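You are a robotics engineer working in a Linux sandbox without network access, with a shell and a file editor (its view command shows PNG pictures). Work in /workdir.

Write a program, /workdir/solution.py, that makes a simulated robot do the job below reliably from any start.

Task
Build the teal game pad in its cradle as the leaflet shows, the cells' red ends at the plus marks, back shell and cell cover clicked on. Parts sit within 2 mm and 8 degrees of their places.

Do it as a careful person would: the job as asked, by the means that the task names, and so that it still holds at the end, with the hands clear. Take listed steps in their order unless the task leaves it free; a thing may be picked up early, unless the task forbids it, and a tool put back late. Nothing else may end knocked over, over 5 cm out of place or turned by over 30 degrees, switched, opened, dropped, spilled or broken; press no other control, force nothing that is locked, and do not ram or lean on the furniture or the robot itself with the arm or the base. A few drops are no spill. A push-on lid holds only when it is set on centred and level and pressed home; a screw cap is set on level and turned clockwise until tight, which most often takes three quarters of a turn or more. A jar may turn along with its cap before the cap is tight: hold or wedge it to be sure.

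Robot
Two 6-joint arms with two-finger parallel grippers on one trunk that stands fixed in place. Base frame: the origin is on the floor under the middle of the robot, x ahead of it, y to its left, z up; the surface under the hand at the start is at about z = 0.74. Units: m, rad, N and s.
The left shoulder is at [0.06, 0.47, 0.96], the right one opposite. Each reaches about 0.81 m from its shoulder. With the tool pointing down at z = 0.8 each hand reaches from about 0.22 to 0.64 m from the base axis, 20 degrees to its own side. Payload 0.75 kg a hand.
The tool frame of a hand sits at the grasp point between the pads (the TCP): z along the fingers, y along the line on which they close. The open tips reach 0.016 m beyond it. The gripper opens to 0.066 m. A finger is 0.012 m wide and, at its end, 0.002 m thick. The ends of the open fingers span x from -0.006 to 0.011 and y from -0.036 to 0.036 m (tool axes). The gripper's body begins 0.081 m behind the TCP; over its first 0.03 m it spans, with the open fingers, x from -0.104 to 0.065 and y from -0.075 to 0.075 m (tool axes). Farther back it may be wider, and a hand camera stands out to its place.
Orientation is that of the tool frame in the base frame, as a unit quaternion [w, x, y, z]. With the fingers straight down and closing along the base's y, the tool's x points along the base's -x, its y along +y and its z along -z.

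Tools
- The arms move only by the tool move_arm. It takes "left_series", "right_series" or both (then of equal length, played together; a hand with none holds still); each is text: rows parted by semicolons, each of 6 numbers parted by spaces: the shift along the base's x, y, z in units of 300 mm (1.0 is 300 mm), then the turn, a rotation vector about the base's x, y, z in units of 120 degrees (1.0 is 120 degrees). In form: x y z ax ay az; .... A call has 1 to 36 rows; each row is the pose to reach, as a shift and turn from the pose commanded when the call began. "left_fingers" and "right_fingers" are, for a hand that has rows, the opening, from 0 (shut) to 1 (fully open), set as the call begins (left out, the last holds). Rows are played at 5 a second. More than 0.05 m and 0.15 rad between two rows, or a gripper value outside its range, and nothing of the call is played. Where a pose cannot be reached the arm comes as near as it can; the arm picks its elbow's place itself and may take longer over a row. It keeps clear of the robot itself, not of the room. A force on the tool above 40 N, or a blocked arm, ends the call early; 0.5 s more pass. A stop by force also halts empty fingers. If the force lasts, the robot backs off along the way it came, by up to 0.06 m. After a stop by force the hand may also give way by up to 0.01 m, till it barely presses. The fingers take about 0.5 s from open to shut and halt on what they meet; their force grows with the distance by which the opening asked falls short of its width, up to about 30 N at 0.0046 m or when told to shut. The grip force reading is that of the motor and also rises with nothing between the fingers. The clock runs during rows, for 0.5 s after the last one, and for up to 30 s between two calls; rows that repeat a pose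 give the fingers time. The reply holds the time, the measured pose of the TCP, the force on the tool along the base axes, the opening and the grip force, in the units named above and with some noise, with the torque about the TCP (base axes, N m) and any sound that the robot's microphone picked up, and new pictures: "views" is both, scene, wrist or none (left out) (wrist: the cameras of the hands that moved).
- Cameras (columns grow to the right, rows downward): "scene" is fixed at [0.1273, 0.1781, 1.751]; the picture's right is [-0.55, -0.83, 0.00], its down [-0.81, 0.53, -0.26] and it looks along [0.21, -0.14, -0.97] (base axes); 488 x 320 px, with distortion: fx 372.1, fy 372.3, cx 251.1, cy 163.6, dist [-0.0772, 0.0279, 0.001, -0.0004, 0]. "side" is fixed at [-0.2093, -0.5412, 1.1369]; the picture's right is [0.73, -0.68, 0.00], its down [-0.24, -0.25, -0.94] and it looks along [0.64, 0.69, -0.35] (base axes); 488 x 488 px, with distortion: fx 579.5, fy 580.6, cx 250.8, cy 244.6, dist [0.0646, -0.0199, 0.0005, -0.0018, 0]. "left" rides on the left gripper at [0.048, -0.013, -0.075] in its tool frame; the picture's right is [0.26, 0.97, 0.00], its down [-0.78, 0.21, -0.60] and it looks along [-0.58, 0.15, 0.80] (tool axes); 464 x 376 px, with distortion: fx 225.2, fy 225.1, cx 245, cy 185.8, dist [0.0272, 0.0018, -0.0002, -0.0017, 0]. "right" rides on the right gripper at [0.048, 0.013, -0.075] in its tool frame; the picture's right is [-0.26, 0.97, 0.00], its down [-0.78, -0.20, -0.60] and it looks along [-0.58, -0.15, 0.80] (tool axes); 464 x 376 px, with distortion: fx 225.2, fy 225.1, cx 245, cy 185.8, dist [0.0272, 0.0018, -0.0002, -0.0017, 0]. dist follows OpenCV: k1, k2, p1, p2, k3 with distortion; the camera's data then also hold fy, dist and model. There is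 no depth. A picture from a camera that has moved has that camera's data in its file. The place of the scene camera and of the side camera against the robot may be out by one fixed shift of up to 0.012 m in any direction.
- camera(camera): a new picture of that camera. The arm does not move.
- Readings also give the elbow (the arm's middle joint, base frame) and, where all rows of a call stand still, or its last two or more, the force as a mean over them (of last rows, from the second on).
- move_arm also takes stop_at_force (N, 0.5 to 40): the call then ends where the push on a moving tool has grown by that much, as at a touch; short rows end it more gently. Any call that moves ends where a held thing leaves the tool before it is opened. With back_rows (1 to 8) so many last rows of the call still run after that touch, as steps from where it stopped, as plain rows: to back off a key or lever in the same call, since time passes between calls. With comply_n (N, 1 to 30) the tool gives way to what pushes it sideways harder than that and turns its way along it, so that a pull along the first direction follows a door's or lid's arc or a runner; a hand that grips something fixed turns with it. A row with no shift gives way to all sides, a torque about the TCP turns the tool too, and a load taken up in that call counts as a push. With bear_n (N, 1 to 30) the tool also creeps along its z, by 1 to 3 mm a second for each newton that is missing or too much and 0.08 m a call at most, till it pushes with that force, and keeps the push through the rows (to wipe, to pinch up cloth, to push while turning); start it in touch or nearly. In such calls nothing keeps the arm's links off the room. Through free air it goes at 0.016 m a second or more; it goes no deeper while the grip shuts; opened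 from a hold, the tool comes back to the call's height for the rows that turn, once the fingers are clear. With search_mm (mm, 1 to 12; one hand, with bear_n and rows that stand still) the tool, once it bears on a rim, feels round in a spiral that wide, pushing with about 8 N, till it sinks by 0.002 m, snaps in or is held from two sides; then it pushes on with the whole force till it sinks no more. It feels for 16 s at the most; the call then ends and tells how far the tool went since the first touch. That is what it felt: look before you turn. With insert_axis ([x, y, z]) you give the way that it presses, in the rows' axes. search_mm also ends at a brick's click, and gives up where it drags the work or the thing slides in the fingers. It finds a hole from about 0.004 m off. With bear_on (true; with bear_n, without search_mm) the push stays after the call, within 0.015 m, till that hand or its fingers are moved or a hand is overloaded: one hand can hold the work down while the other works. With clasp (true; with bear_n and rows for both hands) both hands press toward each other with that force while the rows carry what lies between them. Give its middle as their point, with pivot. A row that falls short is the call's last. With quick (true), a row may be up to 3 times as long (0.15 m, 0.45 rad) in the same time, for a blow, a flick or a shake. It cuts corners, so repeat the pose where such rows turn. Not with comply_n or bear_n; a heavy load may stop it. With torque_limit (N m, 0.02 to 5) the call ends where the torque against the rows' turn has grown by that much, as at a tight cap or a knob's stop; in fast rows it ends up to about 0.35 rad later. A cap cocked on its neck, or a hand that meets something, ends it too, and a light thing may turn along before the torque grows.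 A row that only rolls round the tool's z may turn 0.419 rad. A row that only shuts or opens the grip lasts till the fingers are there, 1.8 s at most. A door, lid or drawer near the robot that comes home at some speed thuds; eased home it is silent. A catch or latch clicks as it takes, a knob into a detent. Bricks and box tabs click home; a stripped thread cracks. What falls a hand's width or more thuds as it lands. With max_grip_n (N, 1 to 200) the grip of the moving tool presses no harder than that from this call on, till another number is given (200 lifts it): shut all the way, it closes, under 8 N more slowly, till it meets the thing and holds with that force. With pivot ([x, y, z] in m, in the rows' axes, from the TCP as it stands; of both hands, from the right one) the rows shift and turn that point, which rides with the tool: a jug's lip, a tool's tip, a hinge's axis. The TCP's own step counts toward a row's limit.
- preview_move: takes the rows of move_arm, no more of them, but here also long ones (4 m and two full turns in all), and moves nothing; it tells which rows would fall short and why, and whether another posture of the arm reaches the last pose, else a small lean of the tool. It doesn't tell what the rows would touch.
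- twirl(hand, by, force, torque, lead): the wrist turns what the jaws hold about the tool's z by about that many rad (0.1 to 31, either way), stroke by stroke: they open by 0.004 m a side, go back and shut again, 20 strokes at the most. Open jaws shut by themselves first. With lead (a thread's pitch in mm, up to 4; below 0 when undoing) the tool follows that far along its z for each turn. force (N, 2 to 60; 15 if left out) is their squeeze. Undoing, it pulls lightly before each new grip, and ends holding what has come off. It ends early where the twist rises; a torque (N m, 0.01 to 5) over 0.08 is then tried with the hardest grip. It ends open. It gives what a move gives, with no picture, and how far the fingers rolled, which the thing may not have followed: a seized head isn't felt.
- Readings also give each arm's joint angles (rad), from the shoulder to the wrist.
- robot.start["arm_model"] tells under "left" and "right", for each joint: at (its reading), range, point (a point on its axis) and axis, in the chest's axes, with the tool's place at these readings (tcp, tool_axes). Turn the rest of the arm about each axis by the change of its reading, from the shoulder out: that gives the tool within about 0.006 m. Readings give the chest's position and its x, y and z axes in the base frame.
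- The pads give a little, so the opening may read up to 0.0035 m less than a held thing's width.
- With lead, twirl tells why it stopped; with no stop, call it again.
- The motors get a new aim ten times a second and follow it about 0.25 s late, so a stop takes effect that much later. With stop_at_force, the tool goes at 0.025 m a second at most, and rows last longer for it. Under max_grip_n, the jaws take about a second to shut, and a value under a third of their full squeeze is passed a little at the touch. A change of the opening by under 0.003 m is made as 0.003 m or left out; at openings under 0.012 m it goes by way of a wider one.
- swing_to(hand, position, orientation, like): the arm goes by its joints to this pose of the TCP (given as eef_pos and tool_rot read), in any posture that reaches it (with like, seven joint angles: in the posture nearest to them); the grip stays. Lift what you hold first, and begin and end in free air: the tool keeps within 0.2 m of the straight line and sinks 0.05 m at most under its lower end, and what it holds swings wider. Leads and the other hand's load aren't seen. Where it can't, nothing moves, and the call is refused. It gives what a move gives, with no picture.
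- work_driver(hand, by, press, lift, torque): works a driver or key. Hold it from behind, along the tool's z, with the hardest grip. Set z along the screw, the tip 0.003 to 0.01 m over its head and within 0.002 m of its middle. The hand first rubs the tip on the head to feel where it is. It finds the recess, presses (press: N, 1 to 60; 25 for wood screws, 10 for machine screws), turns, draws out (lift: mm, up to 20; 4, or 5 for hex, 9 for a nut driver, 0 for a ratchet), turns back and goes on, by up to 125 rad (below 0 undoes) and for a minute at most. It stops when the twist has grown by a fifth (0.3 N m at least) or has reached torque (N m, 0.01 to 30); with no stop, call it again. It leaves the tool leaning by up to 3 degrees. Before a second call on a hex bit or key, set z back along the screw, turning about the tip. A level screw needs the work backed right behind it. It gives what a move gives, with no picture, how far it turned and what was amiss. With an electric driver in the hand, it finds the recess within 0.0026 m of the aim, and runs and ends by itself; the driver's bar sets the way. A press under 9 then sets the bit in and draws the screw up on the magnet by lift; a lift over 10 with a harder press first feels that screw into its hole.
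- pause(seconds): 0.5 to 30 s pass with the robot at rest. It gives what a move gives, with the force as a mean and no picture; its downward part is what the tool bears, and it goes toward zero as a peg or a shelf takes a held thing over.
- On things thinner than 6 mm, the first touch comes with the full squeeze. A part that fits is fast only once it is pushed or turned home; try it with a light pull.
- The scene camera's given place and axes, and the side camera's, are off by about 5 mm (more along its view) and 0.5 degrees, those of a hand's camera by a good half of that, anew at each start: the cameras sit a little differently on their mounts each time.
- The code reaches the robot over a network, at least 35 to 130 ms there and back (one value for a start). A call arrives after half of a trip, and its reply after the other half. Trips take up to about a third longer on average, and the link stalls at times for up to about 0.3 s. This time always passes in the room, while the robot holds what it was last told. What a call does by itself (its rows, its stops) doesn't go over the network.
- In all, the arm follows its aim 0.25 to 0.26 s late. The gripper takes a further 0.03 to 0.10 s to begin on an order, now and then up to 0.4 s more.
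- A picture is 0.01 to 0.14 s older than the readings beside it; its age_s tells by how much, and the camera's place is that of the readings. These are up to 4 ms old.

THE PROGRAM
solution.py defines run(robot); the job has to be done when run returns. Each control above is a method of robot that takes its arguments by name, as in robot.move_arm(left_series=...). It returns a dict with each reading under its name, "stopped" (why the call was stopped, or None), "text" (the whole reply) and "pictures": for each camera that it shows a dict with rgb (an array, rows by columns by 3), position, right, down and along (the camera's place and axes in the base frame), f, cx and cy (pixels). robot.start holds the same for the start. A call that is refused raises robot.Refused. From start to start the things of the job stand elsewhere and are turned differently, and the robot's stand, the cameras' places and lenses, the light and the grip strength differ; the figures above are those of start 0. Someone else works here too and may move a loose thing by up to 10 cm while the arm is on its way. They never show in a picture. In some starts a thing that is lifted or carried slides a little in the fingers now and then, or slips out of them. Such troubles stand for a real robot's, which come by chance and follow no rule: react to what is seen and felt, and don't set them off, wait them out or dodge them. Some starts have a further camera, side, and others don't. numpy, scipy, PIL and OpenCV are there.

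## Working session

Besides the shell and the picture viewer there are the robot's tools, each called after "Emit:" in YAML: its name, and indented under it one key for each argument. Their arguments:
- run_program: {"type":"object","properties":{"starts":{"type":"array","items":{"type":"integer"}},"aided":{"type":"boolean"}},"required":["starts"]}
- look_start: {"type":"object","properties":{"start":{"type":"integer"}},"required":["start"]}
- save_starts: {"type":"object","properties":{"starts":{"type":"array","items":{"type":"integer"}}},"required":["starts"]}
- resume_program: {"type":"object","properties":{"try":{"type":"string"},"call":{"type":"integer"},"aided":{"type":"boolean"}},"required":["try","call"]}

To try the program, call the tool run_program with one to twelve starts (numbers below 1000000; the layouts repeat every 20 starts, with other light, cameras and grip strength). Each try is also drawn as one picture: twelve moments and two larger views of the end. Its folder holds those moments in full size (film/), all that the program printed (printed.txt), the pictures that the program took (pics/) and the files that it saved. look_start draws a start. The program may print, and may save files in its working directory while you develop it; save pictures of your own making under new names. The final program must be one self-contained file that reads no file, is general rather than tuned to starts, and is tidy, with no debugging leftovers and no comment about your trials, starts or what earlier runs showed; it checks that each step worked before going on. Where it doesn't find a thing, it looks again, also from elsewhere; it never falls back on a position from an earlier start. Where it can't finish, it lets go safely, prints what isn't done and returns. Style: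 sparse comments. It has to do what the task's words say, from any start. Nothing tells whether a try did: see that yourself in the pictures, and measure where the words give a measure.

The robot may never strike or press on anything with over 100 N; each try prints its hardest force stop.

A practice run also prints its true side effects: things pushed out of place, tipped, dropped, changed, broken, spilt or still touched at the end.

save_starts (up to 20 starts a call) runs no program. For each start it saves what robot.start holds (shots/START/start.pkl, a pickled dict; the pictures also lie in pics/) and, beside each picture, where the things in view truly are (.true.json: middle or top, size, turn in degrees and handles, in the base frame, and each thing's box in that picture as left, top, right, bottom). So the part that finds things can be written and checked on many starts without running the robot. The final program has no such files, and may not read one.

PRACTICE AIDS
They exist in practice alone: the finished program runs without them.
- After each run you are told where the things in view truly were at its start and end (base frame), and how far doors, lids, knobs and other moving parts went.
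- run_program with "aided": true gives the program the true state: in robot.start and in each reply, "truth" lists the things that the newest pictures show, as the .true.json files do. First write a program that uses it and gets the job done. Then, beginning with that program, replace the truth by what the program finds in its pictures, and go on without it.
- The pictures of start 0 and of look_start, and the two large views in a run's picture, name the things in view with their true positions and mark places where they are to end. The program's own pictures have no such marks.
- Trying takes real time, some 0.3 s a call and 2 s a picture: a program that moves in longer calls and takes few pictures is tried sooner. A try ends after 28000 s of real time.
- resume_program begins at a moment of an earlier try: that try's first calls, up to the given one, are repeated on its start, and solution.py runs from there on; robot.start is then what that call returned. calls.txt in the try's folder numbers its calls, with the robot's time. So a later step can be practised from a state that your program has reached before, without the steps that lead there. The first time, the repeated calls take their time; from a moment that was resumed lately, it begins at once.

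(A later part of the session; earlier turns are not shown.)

```bash
cd /workdir && cat src/a_geometry.py src/b_arm.py
```

```text
"""Builds the teal game pad in its cradle. Lengths are in mm, poses are 4x4 matrices."""
import contextlib
import itertools
from dataclasses import dataclass
from functools import cached_property

import cv2
import numpy as np
from scipy.spatial import ConvexHull, cKDTree
from scipy.spatial.transform import Rotation

X, Y, Z = np.eye(3)
TABLE = 740.0


# ---------------------------------------------------------------- geometry

def unit(v):
    v = np.asarray(v, float)
    return v / np.maximum(np.linalg.norm(v, axis=-1, keepdims=True), 1e-12)


def spin(vector):
    return cv2.Rodrigues(np.asarray(vector, float))[0]


def spin_of(matrix):
    return Rotation.from_matrix(matrix[:3, :3]).as_rotvec()


def pose(at=(0, 0, 0), turn=None):
    T = np.eye(4)
    T[:3, 3] = at
    if turn is not None:
        T[:3, :3] = turn
    return T


def turned(axis, degrees, at=(0, 0, 0)):
    return pose(at, spin(np.asarray(axis, float) * np.radians(degrees)))


def inverse(T):
    return pose(-T[:3, :3].T @ T[:3, 3], T[:3, :3].T)


def carry(T, points):
    return np.asarray(points, float) @ T[:3, :3].T + T[:3, 3]


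def carry_all(poses, points):
    return points @ np.swapaxes(poses[:, :3, :3], 1, 2) + poses[:, None, :3, 3]


def lifted(T, height):
    T = T.copy()
    T[..., 2, 3] += height
    return T


def nudged(T, step):
    """T shifted by step[:3] and turned about its own origin by step[3:], in the outer frame's axes."""
    return pose(T[:3, 3] + step[:3], spin(step[3:]) @ T[:3, :3])


def shifted(T, shift):
    return pose(T[:3, 3] + shift, T[:3, :3])


def difference(A, B):
    """The step that nudges B onto A."""
    return np.r_[A[:3, 3] - B[:3, 3], spin_of(A[:3, :3] @ B[:3, :3].T)]


def angle(a, b):
    return np.degrees(np.arccos(np.clip(unit(a) @ unit(b), -1, 1)))


def levelled(T):
    return turned(Z, heading(T), T[:3, 3])


def heading(T):
    return np.degrees(np.arctan2(T[1, 0], T[0, 0]))


def disc(diameter, x=0.0, y=0.0):
    a = np.linspace(0, 2 * np.pi, max(32, 4 * round(0.7 * diameter)), endpoint=False)
    return np.c_[np.cos(a), np.sin(a)] * diameter / 2 + (x, y)


def rect(length, width, x=0.0, y=0.0, corner=0.0):
    signs = np.array([(1, 1), (-1, 1), (-1, -1), (1, -1)])
    centres = signs * (length / 2 - corner, width / 2 - corner) + (x, y)
    if not corner:
        return centres
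    a = np.radians(np.arange(4)[:, None] * 90 + np.linspace(0, 90, 7))
    return (centres[:, None] + corner * np.stack([np.cos(a), np.sin(a)], -1)).reshape(-1, 2)


def plus(length, width, x=0.0, y=0.0):
    arm = np.array([(length, -width), (length, width), (width, width)]) / 2
    return np.vstack([arm @ spin(Z * k * np.pi / 2)[:2, :2].T for k in range(4)]) + (x, y)


@dataclass
class Prism:
    outline: np.ndarray
    low: float
    high: float
    colour: str
    holes: tuple = ()
    drawn: str = 'all'


class Shape:
    """A rigid thing as a stack of prisms: its solid, its edges and points on its skin."""
    CELL = 0.2

    def __init__(self, *prisms, spacing=1.0):
        self.prisms, self.spacing = prisms, spacing
        flat = np.vstack([p.outline for p in prisms])
        self.levels = np.unique([(p.low, p.high) for p in prisms])
        self.low = np.r_[flat.min(0), self.levels[0]]
        self.high = np.r_[flat.max(0), self.levels[-1]]
        self.middle = (self.low + self.high) / 2
        self.radius = np.linalg.norm(self.high - self.middle)
        self._fill()
        self._trace()

    def _fill(self):
        size = np.ceil((self.high - self.low)[:2] / self.CELL).astype(int) + 5
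        self.grid = np.zeros((len(self.levels) + 1, size[1], size[0]), np.uint8)
        for index, p in enumerate(self.prisms, 1):
            mask = np.zeros(self.grid.shape[1:], np.uint8)
            for ring, value in [(p.outline, 1)] + [(hole, 0) for hole in p.holes]:
                corners = ((ring - self.low[:2]) / self.CELL + 2) * 16
                cv2.fillPoly(mask, [np.round(corners).astype(np.int32)], value, shift=4)
            first, last = np.searchsorted(self.levels, (p.low, p.high)) + 1
            self.grid[first:last, mask > 0] = index

    def inside(self, points):
        """The number of the prism at each point, or 0."""
        cell = (points[..., :2] - self.low[:2]) / self.CELL + 2.5
        column = np.clip(cell[..., 0].astype(int), 0, self.grid.shape[2] - 1)
        row = np.clip(cell[..., 1].astype(int), 0, self.grid.shape[1] - 1)
        return self.grid[np.searchsorted(self.levels, points[..., 2]), row, column]

    def _along(self, a, b):
        n = max(1, round(np.linalg.norm(b - a) / self.spacing))
        return a + (b - a) * ((np.arange(n) + 0.5) / n)[:, None]

    def _trace(self):
        rows = []

        def add(a, b, first, second, smooth):
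            points = self._along(a, b)
            rows.append(np.c_[points, np.tile(np.r_[unit(b - a), first, second, smooth], (len(points), 1))])

        for p in self.prisms:
            for ring in [p.outline] + [hole[::-1] for hole in p.holes] if p.drawn != 'none' else []:
                after = np.roll(ring, -1, 0)
                outward = np.cross(unit(np.c_[after - ring, np.zeros(len(ring))]), Z)
                for a, b, out, before in zip(ring, after, outward, np.roll(outward, 1, 0)):
                    add(np.r_[a, p.high], np.r_[b, p.high], Z, out, False)
                    if p.drawn == 'all':
                        add(np.r_[a, p.low], np.r_[b, p.low], -Z, out, False)
                    if p.drawn == 'all' and p.high - p.low > 1.7:
                        add(np.r_[a, p.low], np.r_[a, p.high], before, out, before @ out > 0.9)
        rows = np.vstack(rows)
        points, first, second, smooth = rows[:, :3], rows[:, 6:9], rows[:, 9:12], rows[:, 12] > 0
        sides = np.stack([a * first + b * second for a in (1, -1) for b in (1, -1)])
        around = self.inside(points + 0.4 * sides)
        filled = (around > 0).sum(0)
        colours = np.array([''] + [p.colour for p in self.prisms])[around]
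        painted = (filled == 2) & np.any([(colours[k] != colours[3]) & (around[k] > 0) for k in range(3)], 0)
        self.kept = np.where(smooth, around[0] == 0, (filled % 2 == 1) | painted)
        free = unit(np.where(smooth[:, None], sides[0], (sides * (around == 0)[..., None]).sum(0)))
        self.all_points = points
        self.points, self.tangents, self.first, self.second, self.smooth, self.free = (
            a[self.kept] for a in (points, rows[:, 3:6], first, second, smooth, free))

    @cached_property
    def skin(self):
        """Points about a millimetre apart on the surface, in mixed order, their normals and the numbers of their prisms."""
        counts = np.ceil((self.high - self.low) / 0.9).astype(int)
        lines = [np.linspace(a + 0.15, b - 0.15, n + 1) for a, b, n in zip(self.low, self.high, counts)]
        lattice = np.stack(np.meshgrid(*lines, indexing='ij'), -1)
        number = self.inside(lattice)
        empty = np.pad(number == 0, 1, constant_values=True)
        sides = [(sign * np.eye(3)[k], np.roll(empty, -sign, k)[1:-1, 1:-1, 1:-1]) for k in range(3) for sign in (1, -1)]
        outer = (number > 0) & np.any([free for _, free in sides], 0)
        order = np.random.default_rng(0).permutation(outer.sum())
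        return lattice[outer][order], unit(sum(np.outer(free[outer], way) for way, free in sides))[order], number[outer][order]

    @cached_property
    def corners(self):
        return np.array([(*xy, z) for p in self.prisms for xy in p.outline for z in (p.low, p.high)])

    @cached_property
    def centroid(self):
        xy = (np.indices(self.grid.shape[:0:-1]).T - 2) * self.CELL + self.low[:2]
        slabs = [(layer > 0, a, b) for layer, a, b in zip(self.grid[1:], self.levels, self.levels[1:])]
        return np.average([(*xy[solid].mean(0), (a + b) / 2) for solid, a, b in slabs], 0,
                          [solid.sum() * (b - a) for solid, a, b in slabs])

    def hides(self, points, eye):
        """Which points the solid hides from the eye, all in the shape's frame."""
        way = unit(eye - points)
        way = np.where(abs(way) < 1e-9, 1e-9, way)
        spans = (np.stack([self.low, self.high])[:, None] - points) / way
        near, far = np.maximum(spans.min(0).max(1), 0), spans.max(0).min(1)
        hidden = np.zeros(len(points), bool)
        k = np.flatnonzero(far > near)
        if len(k):
            steps = int(np.clip((far - near)[k].max() / 0.6, 2, 70))
            t = near[k, None] + (far - near)[k, None] * np.linspace(0, 1, steps) ** 1.3
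            hidden[k] = self.inside(points[k, None] + way[k, None] * t[..., None]).any(1)
        return hidden

    def facing(self, eye):
        """Indices of the edge points that can be seen from the eye."""
        way = eye - self.points
        contour = ((way * self.first).sum(1) > 0) != ((way * self.second).sum(1) > 0)
        k = np.flatnonzero((contour | ~self.smooth) & (abs((unit(way) * self.tangents).sum(1)) < 0.95))
        return k[~self.hides(self.points[k] + 0.45 * self.free[k], eye)]


# ---------------------------------------------------------------- arms

UPPER_ARM, ELBOW_BEND, FOREARM, HAND = np.hypot(300, 60), np.arctan2(60, 300), 300.0, 199.8
LOWEST = np.array([-3.0, -1.5, 0.58, -2.9, 0.2, -3.05])
HIGHEST = np.array([3.0, 1.225, 2.9, 2.9, 2.15, 3.05])
STIFFNESS = np.array([165, 280, 450, 50, 160, 15]) * 1000.0
FULL_GAP = 66.0
SAFE_HEIGHT = 803.0
DRIFT_STEP = np.repeat([3, 0.015], 3)
DOWN = np.diag([-1.0, 1.0, -1.0])


class Setback(Exception):
    """Something went otherwise than planned; the step is tried anew."""


def about(axis, angles):
    return Rotation.from_rotvec(np.multiply.outer(np.ravel(angles), axis)).as_matrix().reshape(np.shape(angles) + (3, 3))


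def aimed(at, yaw=0.0, lean=0.0):
    """A tool pose with the fingers down, leaning away from the camera's side, turned about the vertical."""
    return pose(at, spin(Z * np.radians(yaw)) @ spin(-Y * np.radians(lean)) @ DOWN)


class Arm:
    """One arm: its kinematics with their calibration, and moves that allow for sag and friction."""

    def __init__(self, robot, side):
        self.robot, self.side = robot, side
        self.sign = -1 if side == 'left' else 1
        self.shoulder = np.array([60.0, -470.0 * self.sign, 960.0])
        along = unit([-0.577, -0.1528 * self.sign, 0.8024])
        right = unit(np.cross(along, Z))
        self.nominal_mount = pose((48.2, 12.7 * self.sign, -74.7), np.c_[right, np.cross(along, right), along])
        self.mount = self.nominal_mount.copy()
        self.errors = np.zeros(6)
        self.encoder_bias = np.zeros(6)
        self.drift, self.drift_doubt = np.zeros(6), 1.0
        self.home = aimed((270, -330 * self.sign, 960))
        self.mat = np.array([500.0, 0.0])
        self.opening = FULL_GAP
        self.load = self.hold = None
        self.snaps = 0
        self.note(robot.start)
        self.lose_aim()

    def forward(self, q):
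        q = np.moveaxis(np.asarray(q, float), -1, 0)
        base = about(Z, self.sign * q[0])
        forearm = base @ about(Y, q[1] + q[2])
        R = forearm @ about(Z, self.sign * q[3]) @ about(Y, q[4]) @ about(Z, self.sign * q[5])
        T = np.zeros(R.shape[:-2] + (4, 4))
        T[..., :3, :3], T[..., 3, 3] = R, 1
        T[..., :3, 3] = self.shoulder + base @ about(Y, q[1]) @ (60, 0, 300) + FOREARM * forearm[..., 2] + HAND * R[..., 2]
        return T

    def backward(self, T):
        wrist = T[..., :3, 3] - HAND * T[..., :3, 2] - self.shoulder
        yaw = np.arctan2(wrist[..., 1], wrist[..., 0])
        cosine = ((wrist ** 2).sum(-1) - UPPER_ARM ** 2 - FOREARM ** 2) / (2 * UPPER_ARM * FOREARM)
        elbow = np.arccos(np.clip(cosine, -1, 1))
        upper = (np.arctan2(np.hypot(wrist[..., 0], wrist[..., 1]), wrist[..., 2])
                 - np.arctan2(FOREARM * np.sin(elbow), UPPER_ARM + FOREARM * np.cos(elbow)))
        M = np.swapaxes(about(Z, yaw) @ about(Y, upper + elbow), -1, -2) @ T[..., :3, :3]
        return np.stack([self.sign * yaw, upper - ELBOW_BEND, elbow + ELBOW_BEND,
                         self.sign * np.arctan2(M[..., 1, 2], M[..., 0, 2]), np.arccos(np.clip(M[..., 2, 2], -1, 1)),
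                         self.sign * np.arctan2(M[..., 2, 1], -M[..., 2, 0])], -1)

    def tool_at(self, q):
        return self.forward(q + self.errors)

    def joints_for(self, T):
        return self.backward(T) - self.errors

    @property
    def tool(self):
        return self.tool_at(self.q)

    @staticmethod
    def play(q):
        """How far the joints sag behind their aim, and the half width of their friction bands."""
        forearm = np.sin(q[1] + q[2])
        lever = 0.6 * np.sin(q[1] + ELBOW_BEND) + 0.3 * forearm
        return (np.array([0, 7.2 + 26.7 * lever, 10.4 * forearm - 3.7, 0, 1, 0]) / 1000,
                np.array([2.5, 10.5 + 14.5 * lever, 7.3, 3, 3.8, 2.5]) / 1000)

    def note(self, reply):
        self.reply = reply
        self.snaps += 'snap' in str(reply.get('heard'))
        self.gap = 1000 * reply[self.side + '_finger_gap']
        self.force = np.array(reply[self.side + '_force'])
        encoders = np.delete(reply[self.side + '_joint angles'], 2)
        shot = (reply.get('pictures') or {}).get(self.side)
        self.picture = Picture(shot) if shot else None
        if shot:
            self.q = self.backward(self.picture.read @ inverse(self.nominal_mount))
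            self.encoder_bias += 0.3 * (self.q - encoders - self.encoder_bias)
            self.picture.q, self.picture.gap, self.picture.arm = self.q, self.gap, self
            self.picture.pose = self.tool @ self.mount
            mask_fingers(self.picture, self.mount, self.gap)
        else:
            self.q = encoders + self.encoder_bias
        return self.picture

    def swing(self, q):
        """Goes by the joints; this also makes the commanded pose known."""
        T = nudged(self.forward(q), -self.drift)
        turn = Rotation.from_matrix(T[:3, :3]).as_quat(scalar_first=True)
        self.note(self.robot.swing_to(hand=self.side, position=list(T[:3, 3] / 1000), orientation=list(turn),
                                      like=list(np.insert(q, 2, 0))))
        self.aim, self.astray = np.array(q), False

    def lose_aim(self):
        self.aim, self.astray = self.q - self.play(self.q)[0], True

    def leads(self, path):
        """The aims that bring the joints along the path."""
        sag, band = self.play(self.q)
        lead, before, aims = np.clip(self.aim + sag - self.q, -band, band), self.q, []
        for q in path:
            sag, band = self.play(q)
            lead = np.clip(lead + 10 * (q - before), -band, band)
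            aims.append(q - sag + lead)
            before = q
        return aims

    def play_rows(self, aims, opening=None, look=False, **options):
        """Plays joint aims as rows, with more rows between those that lie too far apart."""
        rows, before = [], self.aim
        for aim in aims:
            for n in itertools.count(1):
                steps = before + np.outer(np.arange(n + 1) / n, aim - before)
                poses = self.forward(steps)
                if all((np.linalg.norm(difference(B, A).reshape(2, 3), axis=1) < (48, 0.147)).all()
                       for A, B in zip(poses, poses[1:])):
                    break
            rows += zip(steps[1:], poses[1:])
            before = aim
        if opening is not None:
            self.opening = float(np.clip(opening, 0, FULL_GAP))
            options[self.side + '_fingers'] = self.opening / FULL_GAP
        while rows:
            batch, rows = rows[:36], rows[36:]
            start = self.forward(self.aim)
            scale = np.repeat([300, np.radians(120)], 3)
            options[self.side + '_series'] = ';'.join(
                ' '.join(f'{x:.7f}' for x in difference(T, start) / scale) for _, T in batch)
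            self.note(self.robot.move_arm(views='wrist' if look and not rows else 'none', **options))
            self.aim = batch[-1][0]
            if self.reply['stopped'] or any('out of reach' in key for key in self.reply):
                trace('stopped', self.reply['stopped'], [v for k, v in self.reply.items() if 'of reach' in k])  # dev
                self.lose_aim()
                raise Setback(f"the {self.side} arm stopped: {self.reply['stopped'] or 'out of reach'}")

    def follow(self, path, rest=1, free=True, **options):
        """Moves along a path of joint angles; in free air it learns from where the arm ends up."""
        aims, before = self.leads(path), self.tool
        self.play_rows(aims + aims[-1:] * rest, **options)
        record(self, path, free)  # dev
        self.drift_doubt += 0.03 + (0.03 * np.linalg.norm(difference(self.tool, before) * np.repeat([1, 200], 3))) ** 2
        if free:
            gain = min(self.drift_doubt / (self.drift_doubt + 0.25), 0.8)
            change = np.clip(gain * difference(self.forward(self.q), self.forward(path[-1])), -DRIFT_STEP, DRIFT_STEP)
            self.drift, self.drift_doubt = self.drift + change, 0.25 * gain
            self.aim = self.aim + np.linalg.solve(self.jacobian(self.aim), change)

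    def stay(self, rows=1, **options):
        self.play_rows([self.aim] * rows, **options)

    def jacobian(self, q, point=(0, 0, 0)):
        here = self.forward(q) @ pose(point)
        return np.array([difference(T @ pose(point), here) for T in self.forward(q + 1e-5 * np.eye(6))]).T * 1e5

    def push(self, newtons, **options):
        """Presses straight down with the fingertips, harder and harder, till something snaps."""
        rest, snaps, start = self.aim, self.snaps, self.tool @ pose(TIP)
        by_force = self.jacobian(self.q, TIP)[:3].T / STIFFNESS[:, None]
        outward, correction = unit((start[:3, 3] - self.shoulder) * (1, 1, 0)), 0.0
        for force in np.arange(7, newtons + 1, 4):
            aim = rest + by_force @ (correction * outward - force * Z)
            self.play_rows([*np.linspace(self.aim, aim, 5)[1:], aim, aim])
            trace('   push', force, correction, difference(self.tool @ pose(TIP), start)[:3] @ np.c_[outward, np.cross(Z, outward), Z], self.force @ np.c_[outward, np.cross(Z, outward), Z])  # dev
            correction += 0.3 * np.sign(self.force @ outward) * max(abs(self.force @ outward) - 4, 0)
            if self.snaps > snaps:
                break
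        self.play_rows(np.linspace(self.aim, rest, 4)[1:], **options)

    def line(self, T, step=12.0, start=None):
        """Joints along a straight way to T."""
        start = self.tool if start is None else start
        way = difference(T, start)
        n = int(max(np.linalg.norm(way[:3]) / step, np.linalg.norm(way[3:]) / 0.1)) + 1
        return list(self.joints_for(np.array([nudged(start, way * (k + 1) / n) for k in range(n)])))

    def arc(self, q, start):
        """Joints along the way to q in joint space."""
        way = difference(self.tool_at(q), self.tool_at(start))
        n = int(max(np.linalg.norm(way[:3]) / 36, abs(q - start).max() / 0.125, np.linalg.norm(way[3:]) / 0.125)) + 1
        return [start + (q - start) * (k + 1) / n for k in range(n)]

    def go(self, T, step=6.0, **options):
        self.follow(self.line(T, step), **options)

    def headroom(self, T):
        """How far the hand and its load would be above the safe height."""
        points = [BODY, on_fingers(finger_section(TIP[2]), FULL_GAP).reshape(-1, 3)]
        if self.load:
            points.append(carry(self.hold, self.load.kind.shape.corners))
        return carry(T, np.vstack(points))[:, 2].min() - SAFE_HEIGHT

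    def travel(self, T, **options):
        """Up, across and down to T."""
        up, over = (lifted(U, max(0, -self.headroom(U))) for U in (self.tool, T))
        if self.astray:
            with contextlib.suppress(Setback):
                self.go(lifted(up, 20), 10, free=False)
            self.swing(np.clip(self.aim, LOWEST + 0.02, HIGHEST - 0.02))
            up = self.tool
        path = self.line(up, 15)
        for q in self.arc(self.joints_for(over), path[-1]):
            U = self.tool_at(q)
            q[1] += min(0, self.headroom(U)) / np.linalg.norm(U[:2, 3] - self.shoulder[:2])
            path.append(q)
        self.follow(path + self.line(T, 12, over), **options)

    def holds(self, width):
        return width - 4.5 < self.gap < width + 1.5
```

```bash
cd /workdir && cat src/e_parts.py src/g_planning.py
```

```text
# ---------------------------------------------------------------- parts

ROUND = 24
KEY_HOLES = {'pink': (-57.5, 0), 'orange': (-43, 14.5), 'purple': (-28.5, 0), 'white': (-43, -14.5)}
OUTLINE, HOLLOW = rect(176, 60, corner=16.5), rect(170.8, 54.8, corner=13.9)


@dataclass
class Grip:
    """Two faces to pinch: the point between them, the line across, and how far the tips should pass the point."""
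    centre: tuple
    across: np.ndarray
    width: float
    reach: float
    cost: float = 0.0


@dataclass(eq=False)
class Kind:
    """A kind of part; it looks the same after a 1/turns turn about its z."""
    name: str
    shape: Shape
    turns: int = 1
    grips: tuple = ()
    squeeze: float = 30.0
    down: tuple = (0, 0, -1)
    level: float = TABLE

    @property
    def clarity(self):
        """The least support at which a fit counts; glossy black parts show faint edges."""
        return 0.27 if self.shape.prisms[0].colour == 'black' else 0.37

    @cached_property
    def symmetries(self):
        return np.array([turned(Z, 360 * k / self.turns) for k in range(self.turns)])

    @cached_property
    def rests(self):
        """The poses in which it lies steady on a level plane through the origin, the usual one first."""
        centre = self.shape.centroid
        faces = ConvexHull(self.shape.corners - centre).equations
        feet = -faces[:, :3] * faces[:, 3:]
        faces = sorted(faces[(feet @ faces[:, :3].T + faces[:, 3]).max(1) < 0.02], key=lambda face: -face[:3] @ self.down)
        found = []
        for *down, depth in faces:
            if depth > 1.32 * faces[0][3] and all(angle(S[:3, :3] @ down, -R[2, :3]) > 9 for R in found for S in self.symmetries):
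                R = Rotation.align_vectors(-Z, down)[0].as_matrix()
                found.append(pose(-depth * Z - R @ centre, R))
        return found

    @cached_property
    def grasps(self):
        """Tool poses in the part's frame, with their widths and costs."""
        found = []
        for grip, sign in itertools.product(self.grips, (1, -1)):
            across = sign * grip.across
            fingers = on_fingers(FINGER_SKIN, grip.width + 2.4).reshape(-1, 3)
            for R, back in itertools.product(about(across, np.radians(np.arange(0, 360, 6))), (0, 0.3, 0.6, 0.9)):
                R = np.c_[np.cross(across, R @ -Z), across, R @ -Z]
                G = pose(grip.centre - R @ (TIP - Z * grip.reach * (1 - back)), R)
                tight = [self.shape.inside(carry(G, fingers + Z * room)).any() for room in (0.8, 1.6, 2.4)]
                if not tight[0]:
                    found.append((G, grip.width, grip.cost + 1.5 * back + 2 * back ** 2 + 1.3 * sum(tight)))
        return [np.array(column) for column in zip(*found)]


def front_shell():
    holes = [disc(12.4, *at) for at in KEY_HOLES.values()] + [plus(28.6, 10.3, 43)]
    holes += [rect(11.7, 7.7, x, -10) for x in (-12, 12)]
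    wall = np.vstack([[(-57.1, 30)], np.roll(OUTLINE, -7, 0), [(57.1, 30), (57.1, 27.4)],
                      np.roll(HOLLOW, -7, 0)[::-1], [(-57.1, 27.4)]])
    prisms = [Prism(OUTLINE, -2.4, 0, 'teal', holes), Prism(OUTLINE, 0, 1.8, 'teal', [HOLLOW]),
              Prism(wall, 1.8, 10.5, 'teal'), Prism(rect(69.8, 2.6, 0, 28.7), 1.8, 10.5, 'teal'),
              Prism(rect(6, 6, -43), 0, 11.3, 'teal'), Prism(rect(6, 6, 0, -10), 0, 11.3, 'teal')]
    for side in (-1, 1):
        prisms += [Prism(disc(19, 74.5 * side), 0, 6.6, 'teal', [disc(14.4, 74.5 * side)]),
                   Prism(disc(7.6, 16 * side, 19.5), 0, 12.9, 'teal'), Prism(disc(3.6, 16 * side, 19.5), 12.9, 18.9, 'teal')]
    return Kind('front shell', Shape(*prisms, spacing=1.5))


def round_key(colour):
    shape = Shape(Prism(disc(11.1), 0, 6, colour), Prism(disc(15.1), 6, 7.1, colour), Prism(disc(10.9), 7.1, 14.5, colour))
    return Kind(colour + ' key', shape, ROUND, (Grip((0, 0, 12), Y, 10.9, 3), Grip((0, 0, 2.4), Y, 11.1, 2.4, 1)))


def contact_pad(name, outline, dots, turns, grips):
    prisms = [Prism(disc(4.9, *at), 2.9, 3.9, 'black') for at in dots]
    return Kind(name, Shape(Prism(outline, 0, 3.9, 'pad', [rect(6.6, 6.6)]), *prisms), turns, grips, 10, level=TABLE + 14)


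def circuit_board():
    prisms = [Prism(rect(126, 48, corner=3.5), 0, 1.6, 'green', [disc(4.8, x, 19.5) for x in (-16, 16)]),
              Prism(rect(56.2, 37.6, 0, -3.25), 1.6, 3.7, 'holder'),
              Prism(rect(14.4, 14.4, -46.1), 1.6, 2.6, 'black'), Prism(rect(15.6, 17.8, 52.1), 1.6, 4.2, 'steel')]
    for side in (-1, 1):
        prisms += [Prism(rect(2.4, 37.6, 26.9 * side, -3.25), 1.6, 12.85, 'holder'),
                   Prism(plus(9.5, 2.6, 35.1, 8.8 * side - 3.25), 0.6, 1.6, 'holder')]
        prisms += [Prism(rect(5.9, 2.4, 18 * side, 17.6 * k - 3.25), 3.7, 10.5, 'holder') for k in (-1, 0, 1)]
    grips = [Grip((0, y, 9), X, 56.2, 4, cost) for y, cost in ((-3.25, 0.3), (-11, 1.5), (3, 0), (9, 0.3))]
    grips += [Grip((x, -3.25, 8.5), Y, 37.6, 4, 3) for x in (-22.5, 22.5)]
    return Kind('board', Shape(*prisms, spacing=1.5), 1, grips)


FRONT = front_shell()
CRADLE = Kind('cradle', Shape(Prism(rect(200, 84), -14.5, -10, 'wood'), *[
    Prism(rect(24, 70, x), -10, 2, 'wood') for x in (-80, 80)], spacing=4))
KEYS = {colour: round_key(colour) for colour in KEY_HOLES}
MENU = Kind('menu key', Shape(Prism(rect(10.8, 6.7), 0, 5.2, 'grey'), Prism(rect(14.1, 10.05), 5.2, 6.4, 'grey'),
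                              Prism(rect(11.3, 7.35), 6.4, 13.5, 'grey')), 2,
            (Grip((0, 0, 11.2), Y, 7.35, 3), Grip((0, 0, 11.2), X, 11.3, 3), Grip((0, 0, 2), Y, 6.7, 2, 1), Grip((0, 0, 2), X, 10.8, 2, 1)))
CROSS = Kind('cross key', Shape(Prism(plus(27.2, 9), 0, 7.4, 'black'), Prism(disc(34.1), 7.4, 8.6, 'black'),
                                Prism(disc(25.6), 8.6, 16, 'black'), Prism(rect(5.95, 5.95), 16, 18.8, 'black')), 4,
             [Grip((0, 0, 13.6), spin(Z * a) @ Y, 25.6, 3) for a in np.arange(6) * np.pi / 12] + [Grip((0, 0, 3), Y, 27.2, 3, 1)])
MOTOR = Kind('motor', Shape(Prism(disc(13.6), 0, 17, 'steel'), Prism(disc(3), 17, 18.3, 'steel', drawn='none'),
                            Prism(disc(12.5), 18.3, 23.9, 'brass')), ROUND, (Grip((0, 0, 16), Y, 13.6, 4), Grip((0, 0, 8), Y, 13.6, 4, 1)))
SHOULDER = Kind('shoulder key', Shape(Prism(rect(31.7, 6.9, 0, 3.1), 0, 14.2, 'black'), Prism(rect(21.4, 3.7, 0, -2.2), 1.8, 8.2, 'black'),
                                      Prism(rect(26.6, 1.7, 0, -4.9), 0, 8.2, 'black')), 1,
                (*(Grip((0, y, 11), X, 31.7, 3.5, y - 3.3) for y in (3.3, 4.4, 5.5)), Grip((0, 3.1, 12.4), Y, 6.9, 2.6, 3.5)))
SQUARE = contact_pad('square pad', rect(42, 42, corner=10.4), [(14.5, 0), (0, 14.5), (-14.5, 0), (0, -14.5)], 4,
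                     (Grip((0, 0, 2.2), Y, 42, 2.4),))
NARROW = contact_pad('narrow pad', rect(38, 15.1, corner=4.4), [(12, 0), (-12, 0)], 2,
                     (Grip((0, 0, 2.2), Y, 15.1, 3), Grip((0, 0, 2.2), X, 38, 3, 1)))
BOARD = circuit_board()
CELL = Kind('cell', Shape(Prism(disc(14.15), -24.3, 15, 'yellow'), Prism(disc(14.15), 15, 24.3, 'red'),
                          Prism(disc(5), 24.3, 25.3, 'steel', drawn='none')), ROUND,
            [Grip((0, 0, z), Y, 14.15, 3, abs(z) / 8) for z in (0, -5, 5)], down=(1, 0, 0))
BACK = Kind('back shell', Shape(Prism(OUTLINE, 0, 21.6, 'teal', [HOLLOW]),
                                Prism(OUTLINE, 21.6, 24, 'teal', [rect(57.6, 43.6)], 'top'), spacing=1.5), 2,
            [Grip((x, 0, 19), Y, 60, 6, abs(x) / 20) for x in (0, -20, 20)] + [Grip((58.4, y, 22), X, 59.2, 5, 3) for y in (0, -8, 8)],
            20, level=TABLE + 1.5)
COVER = Kind('cover', Shape(Prism(rect(56.6, 42.6), 0, 2.2, 'black', drawn='none'),
                            Prism(rect(63, 49, corner=4.6), 2.2, 9.3, 'black'), spacing=1.5), 2,
             [Grip((x, 0, 7), Y, 49, 3, abs(x) / 8) for x in (0, -10, 10)], 20)


@dataclass(eq=False)
class Step:
    """A part's seat in the front shell's frame, how far it slides in, and whether it is loose, tight or snaps.

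    It is steered by its base, and may be let go as far above the seat as the slack says."""
    kind: Kind
    seat: np.ndarray
    stroke: float
    fit: str = 'loose'
    base: Kind = FRONT
    slack: float = 0.0


STEPS = [*(Step(KEYS[colour], pose((*at, -6)), 6, slack=0.7) for colour, at in KEY_HOLES.items()),
         *(Step(MENU, pose((x, -10, -5.2)), 5.2) for x in (-12, 12)), Step(CROSS, pose((43, 0, -7.4)), 7.4),
         *(Step(MOTOR, pose((x, 0, 0)), 6.6, 'tight') for x in (-74.5, 74.5)),
         *(Step(SHOULDER, pose((x, 30.9, 0)), 10.5, slack=2.3) for x in (-46, 46)),
         Step(SQUARE, pose((-43, 0, 8.5)), 4.5), Step(SQUARE, pose((43, 0, 8.5)), 3), Step(NARROW, pose((0, -10, 8.5)), 4.5),
         Step(BOARD, pose((0, 0, 12.9)), 6),
         *(Step(CELL, turned(Y, 90, (-0.5, y, 23.7)), 8, 'snap', BOARD) for y in (5.55, -12.05)),
         Step(BACK, pose((0, 0, 10.5)), 3, 'snap'), Step(COVER, pose((0, 0, 32.3)), 2.2, 'snap', BACK)]


@dataclass(eq=False)
class Thing:
    kind: Kind
    pose: np.ndarray
    step: Step = None
    local: np.ndarray = None
    sure: bool = True

    @property
    def middle(self):
        return carry(self.pose, self.kind.shape.middle)


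# ---------------------------------------------------------------- planning

MAT = np.array([390.0, 640.0])
TRUNK = 176.0
CHANCE = np.random.default_rng(0)
PICK_STROKE, RELEASE_STROKE = 11.0, 3.5
HAND_CORNERS = np.vstack([BODY[ConvexHull(BODY).vertices], on_fingers(finger_section(TIP[2]), FULL_GAP)[:, 1::2].reshape(-1, 3)])
VIEW_TURNS = np.array([aimed((0, 0, 0), yaw, lean) @ turned(X, side) for yaw, lean, side in itertools.product(
    range(0, 360, 20), range(-30, 61, 6), range(-24, 25, 12))])


class Relief:
    """The heights of the known things round a spot, a cell to the millimetre."""
    HALF = 230
    MARGINS = ((0, 0.2, 12), (1, 0.5, 2.5), (2, 0.8, 1.2), (3, 1.1, 0.6), (5, 1.4, 0.3))

    def __init__(self, things, spot):
        self.origin = spot[:2] - self.HALF
        self.heights = np.full((2 * self.HALF,) * 2, TABLE, np.float32)
        for thing in things:
            points = carry(thing.pose, thing.kind.shape.skin[0])
            np.maximum.at(self.heights, self.cells(points), points[:, 2].astype(np.float32))
        self.widened = {}

    def cells(self, points):
        at = np.clip(points[..., :2] - self.origin, 0, 2 * self.HALF - 1).astype(int)
        return at[..., 0], at[..., 1]

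    def above(self, points, radius):
        """How far the points lie above the highest thing within the radius."""
        if radius not in self.widened:
            form = cv2.MORPH_ELLIPSE if radius < 8 else cv2.MORPH_RECT
            self.widened[radius] = cv2.dilate(self.heights, cv2.getStructuringElement(form, (2 * radius + 1,) * 2))
        return points[..., 2] - self.widened[radius][self.cells(points)]

    def crowding(self, tools, widths, stroke):
        """A cost for each tool pose that grows as the hand comes near things."""
        cost = np.zeros(len(tools))
        for width in np.unique(widths):
            same = widths == width
            hand = np.vstack([on_fingers(FINGER_SKIN, min(gap, FULL_GAP)).reshape(-1, 3) for gap in (width, width + stroke)])
            points = carry_all(tools[same], hand)
            for radius, margin, price in self.MARGINS:
                cost[same] += price * np.clip(margin - self.above(points, radius).min(1), 0, 3 if radius == 0 else 1)
        room = self.above(carry_all(tools, BODY), 16).min(1)
        return cost + np.where(room < 6, np.inf, 6 * np.exp(-np.maximum(room, 0) / 10))

    def stroke(self, tool, width):
        """How far the fingers have room to open."""
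        return min((11, 9, 7, 5.5, 4), key=lambda stroke: self.crowding(tool[None], np.array([width]), stroke)[0] + 25 / stroke)


def strain(arm, tools):
    """A cost for each tool pose that grows toward the limits of the arm, the trunk and the leaflets behind the mat."""
    q = arm.joints_for(tools)
    spare = np.minimum(q - LOWEST, HIGHEST - q)
    cost = (np.array([2, 2, 4, 2, 3, 4]) * np.exp(-np.maximum(spare, 0) / (0.1, 0.04, 0.12, 0.2, 0.12, 0.12))).sum(-1)
    x, y, z = np.moveaxis(carry_all(tools, HAND_CORNERS), -1, 0)
    behind = x - (arm.mat[0] + MAT[0] / 2) - 0.5 * (z - TABLE) + 30 * (abs(y - arm.mat[1]) > MAT[1] / 2 + 90)
    cost += np.clip(behind.max(1) / 15 + 1, 0, 2.5) ** 2
    barred = (x < TRUNK) | (np.hypot(x - arm.shoulder[0], y - arm.shoulder[1]) < 165)
    barred |= (abs(y - arm.mat[1]) > MAT[1] / 2 + 40) & (z < TABLE + 45) & (HAND_CORNERS[:, 2] < 0)
    return np.where((spare < (0.05, 0.01, 0.03, 0.1, 0.05, 0.1)).any(-1) | barred.any(1), np.inf, cost)


def grasp_costs(arm, kind, poses, relief, stroke):
    """The cost of each grasp of the part in each of the poses, and the tool's poses for them."""
    grasps, widths, _ = kind.grasps
    tools = poses[:, None] @ grasps
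    cost = np.full(tools.shape[:2], np.inf)
    lean = np.degrees(np.arccos(np.clip(-tools[..., 2, 2], -1, 1)))
    k = np.nonzero((lean < 56) & (abs(tools[..., 2, 1]) < 0.6))
    if len(k[0]):
        sight = np.degrees(np.arccos(-tools[k][:, 2, :3] @ unit(TIP - arm.mount[:3, 3])))
        tilt = np.degrees(np.arcsin(tools[k][:, 2, 1]))
        cost[k] = (lean[k] / 28) ** 2 + (np.maximum(sight - 22, 0) / 26) ** 2 + (tilt / 15) ** 2
        cost[k] += np.maximum(strain(arm, tools[k]), strain(arm, lifted(tools[k], 65)))
    k = np.nonzero(cost < 25)
    if len(k[0]):
        cost[k] += relief.crowding(tools[k], widths[k[1]], stroke)
    return np.where(cost < 25, cost, np.inf), tools


def cheapest(cost, tools):
    best = cost.argmin(0), np.arange(cost.shape[1])
    return cost[best], tools[best]


@dataclass
class Transfer:
    """One grasp that takes a thing from where it lies to its seat or to a spot on the mat."""
    cost: float
    arm: Arm
    thing: Thing
    number: int
    pick: np.ndarray
    put: np.ndarray
    seats: bool

    def __post_init__(self):
        self.grasp, self.width, _ = (column[self.number] for column in self.thing.kind.grasps)


def plan_transfer(arms, things, thing, goal, spots, detour, whim=0.0):
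    """The best first leg toward the goal: straight there, or to a free spot from which the thing is taken anew."""
    kind, others = thing.kind, [other for other in things if other is not thing]
    here, own = Relief(others, thing.middle), kind.grasps[2] + whim * CHANCE.random(len(kind.grasps[2]))
    for stroke in (PICK_STROKE, PICK_STROKE / 2):
        picks = [cheapest(*grasp_costs(arm, kind, thing.pose @ kind.symmetries, here, stroke)) for arm in arms]
        if min((own + first).min() for first, _ in picks) < 12:
            break
    options, puts = [], []
    if goal is not None:
        there = Relief(others, goal[:3, 3])
        puts = [cheapest(*grasp_costs(arm, kind, goal @ kind.symmetries, there, RELEASE_STROKE)) for arm in arms]
    for arm, (first, pick), (second, put) in zip(arms, picks, puts):
        total = own + first + 1.5 * second
        k = total.argmin()
        options.append(Transfer(total[k], arm, thing, k, pick[k], put[k], True))
    floor = min([(own + 1.5 * second).min() for second, _ in puts], default=0) + min((own + first).min() for first, _ in picks)
    if options and min(option.cost for option in options) <= floor + detour:
        return min(options, key=lambda option: option.cost)
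    for spot in spots():
        poses = np.array([turned(Z, yaw, (*spot, TABLE)) @ kind.rests[0] for yaw in range(0, 360, 15)])
        there = Relief(others, poses[0, :3, 3])
        stops = [grasp_costs(arm, kind, poses, there, PICK_STROKE) for arm in arms]
        onward = np.min([(own + cost + 1.5 * second).min(1) for (cost, _), (second, _) in zip(stops, puts)] or [np.zeros(24)], 0)
        for arm, (first, pick), (cost, tools) in zip(arms, picks, stops):
            total = detour + 0.5 * own + first + 0.6 * cost + onward[:, None]
            j, k = np.unravel_index(total.argmin(), total.shape)
            options.append(Transfer(total[j, k], arm, thing, k, pick[k], tools[j, k], False))
    return min(options, key=lambda option: option.cost)


def viewpoint(arm, target, distance, ray, yaw=None):
    """A pose from which the hand's camera sees the target, about along the ray: (cost, pose)."""
    tools = VIEW_TURNS.copy()
    rays = tools[:, :3, :3] @ unit([-0.4, -0.1 * arm.sign, 0.92])
    tools[:, :3, 3] = target - distance * rays - tools[:, :3, :3] @ arm.mount[:3, 3]
    low = np.maximum(SAFE_HEIGHT - carry_all(tools, HAND_CORNERS)[..., 2].min(1), 0)
    tools[:, :3, 3] -= rays * (low / np.maximum(-rays[:, 2], 0.3))[:, None]
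    cost = strain(arm, tools) + (angle(rays, ray) / 16) ** 2 + low / 60
    if yaw is None:
        cost += 0.3 * abs(arm.joints_for(tools) - arm.q).max(1)
    else:
        cost += (angle(tools[:, :3, 1], aimed(target, yaw)[:3, 1]) / 25) ** 2
    return cost.min(), tools[cost.argmin()]
```

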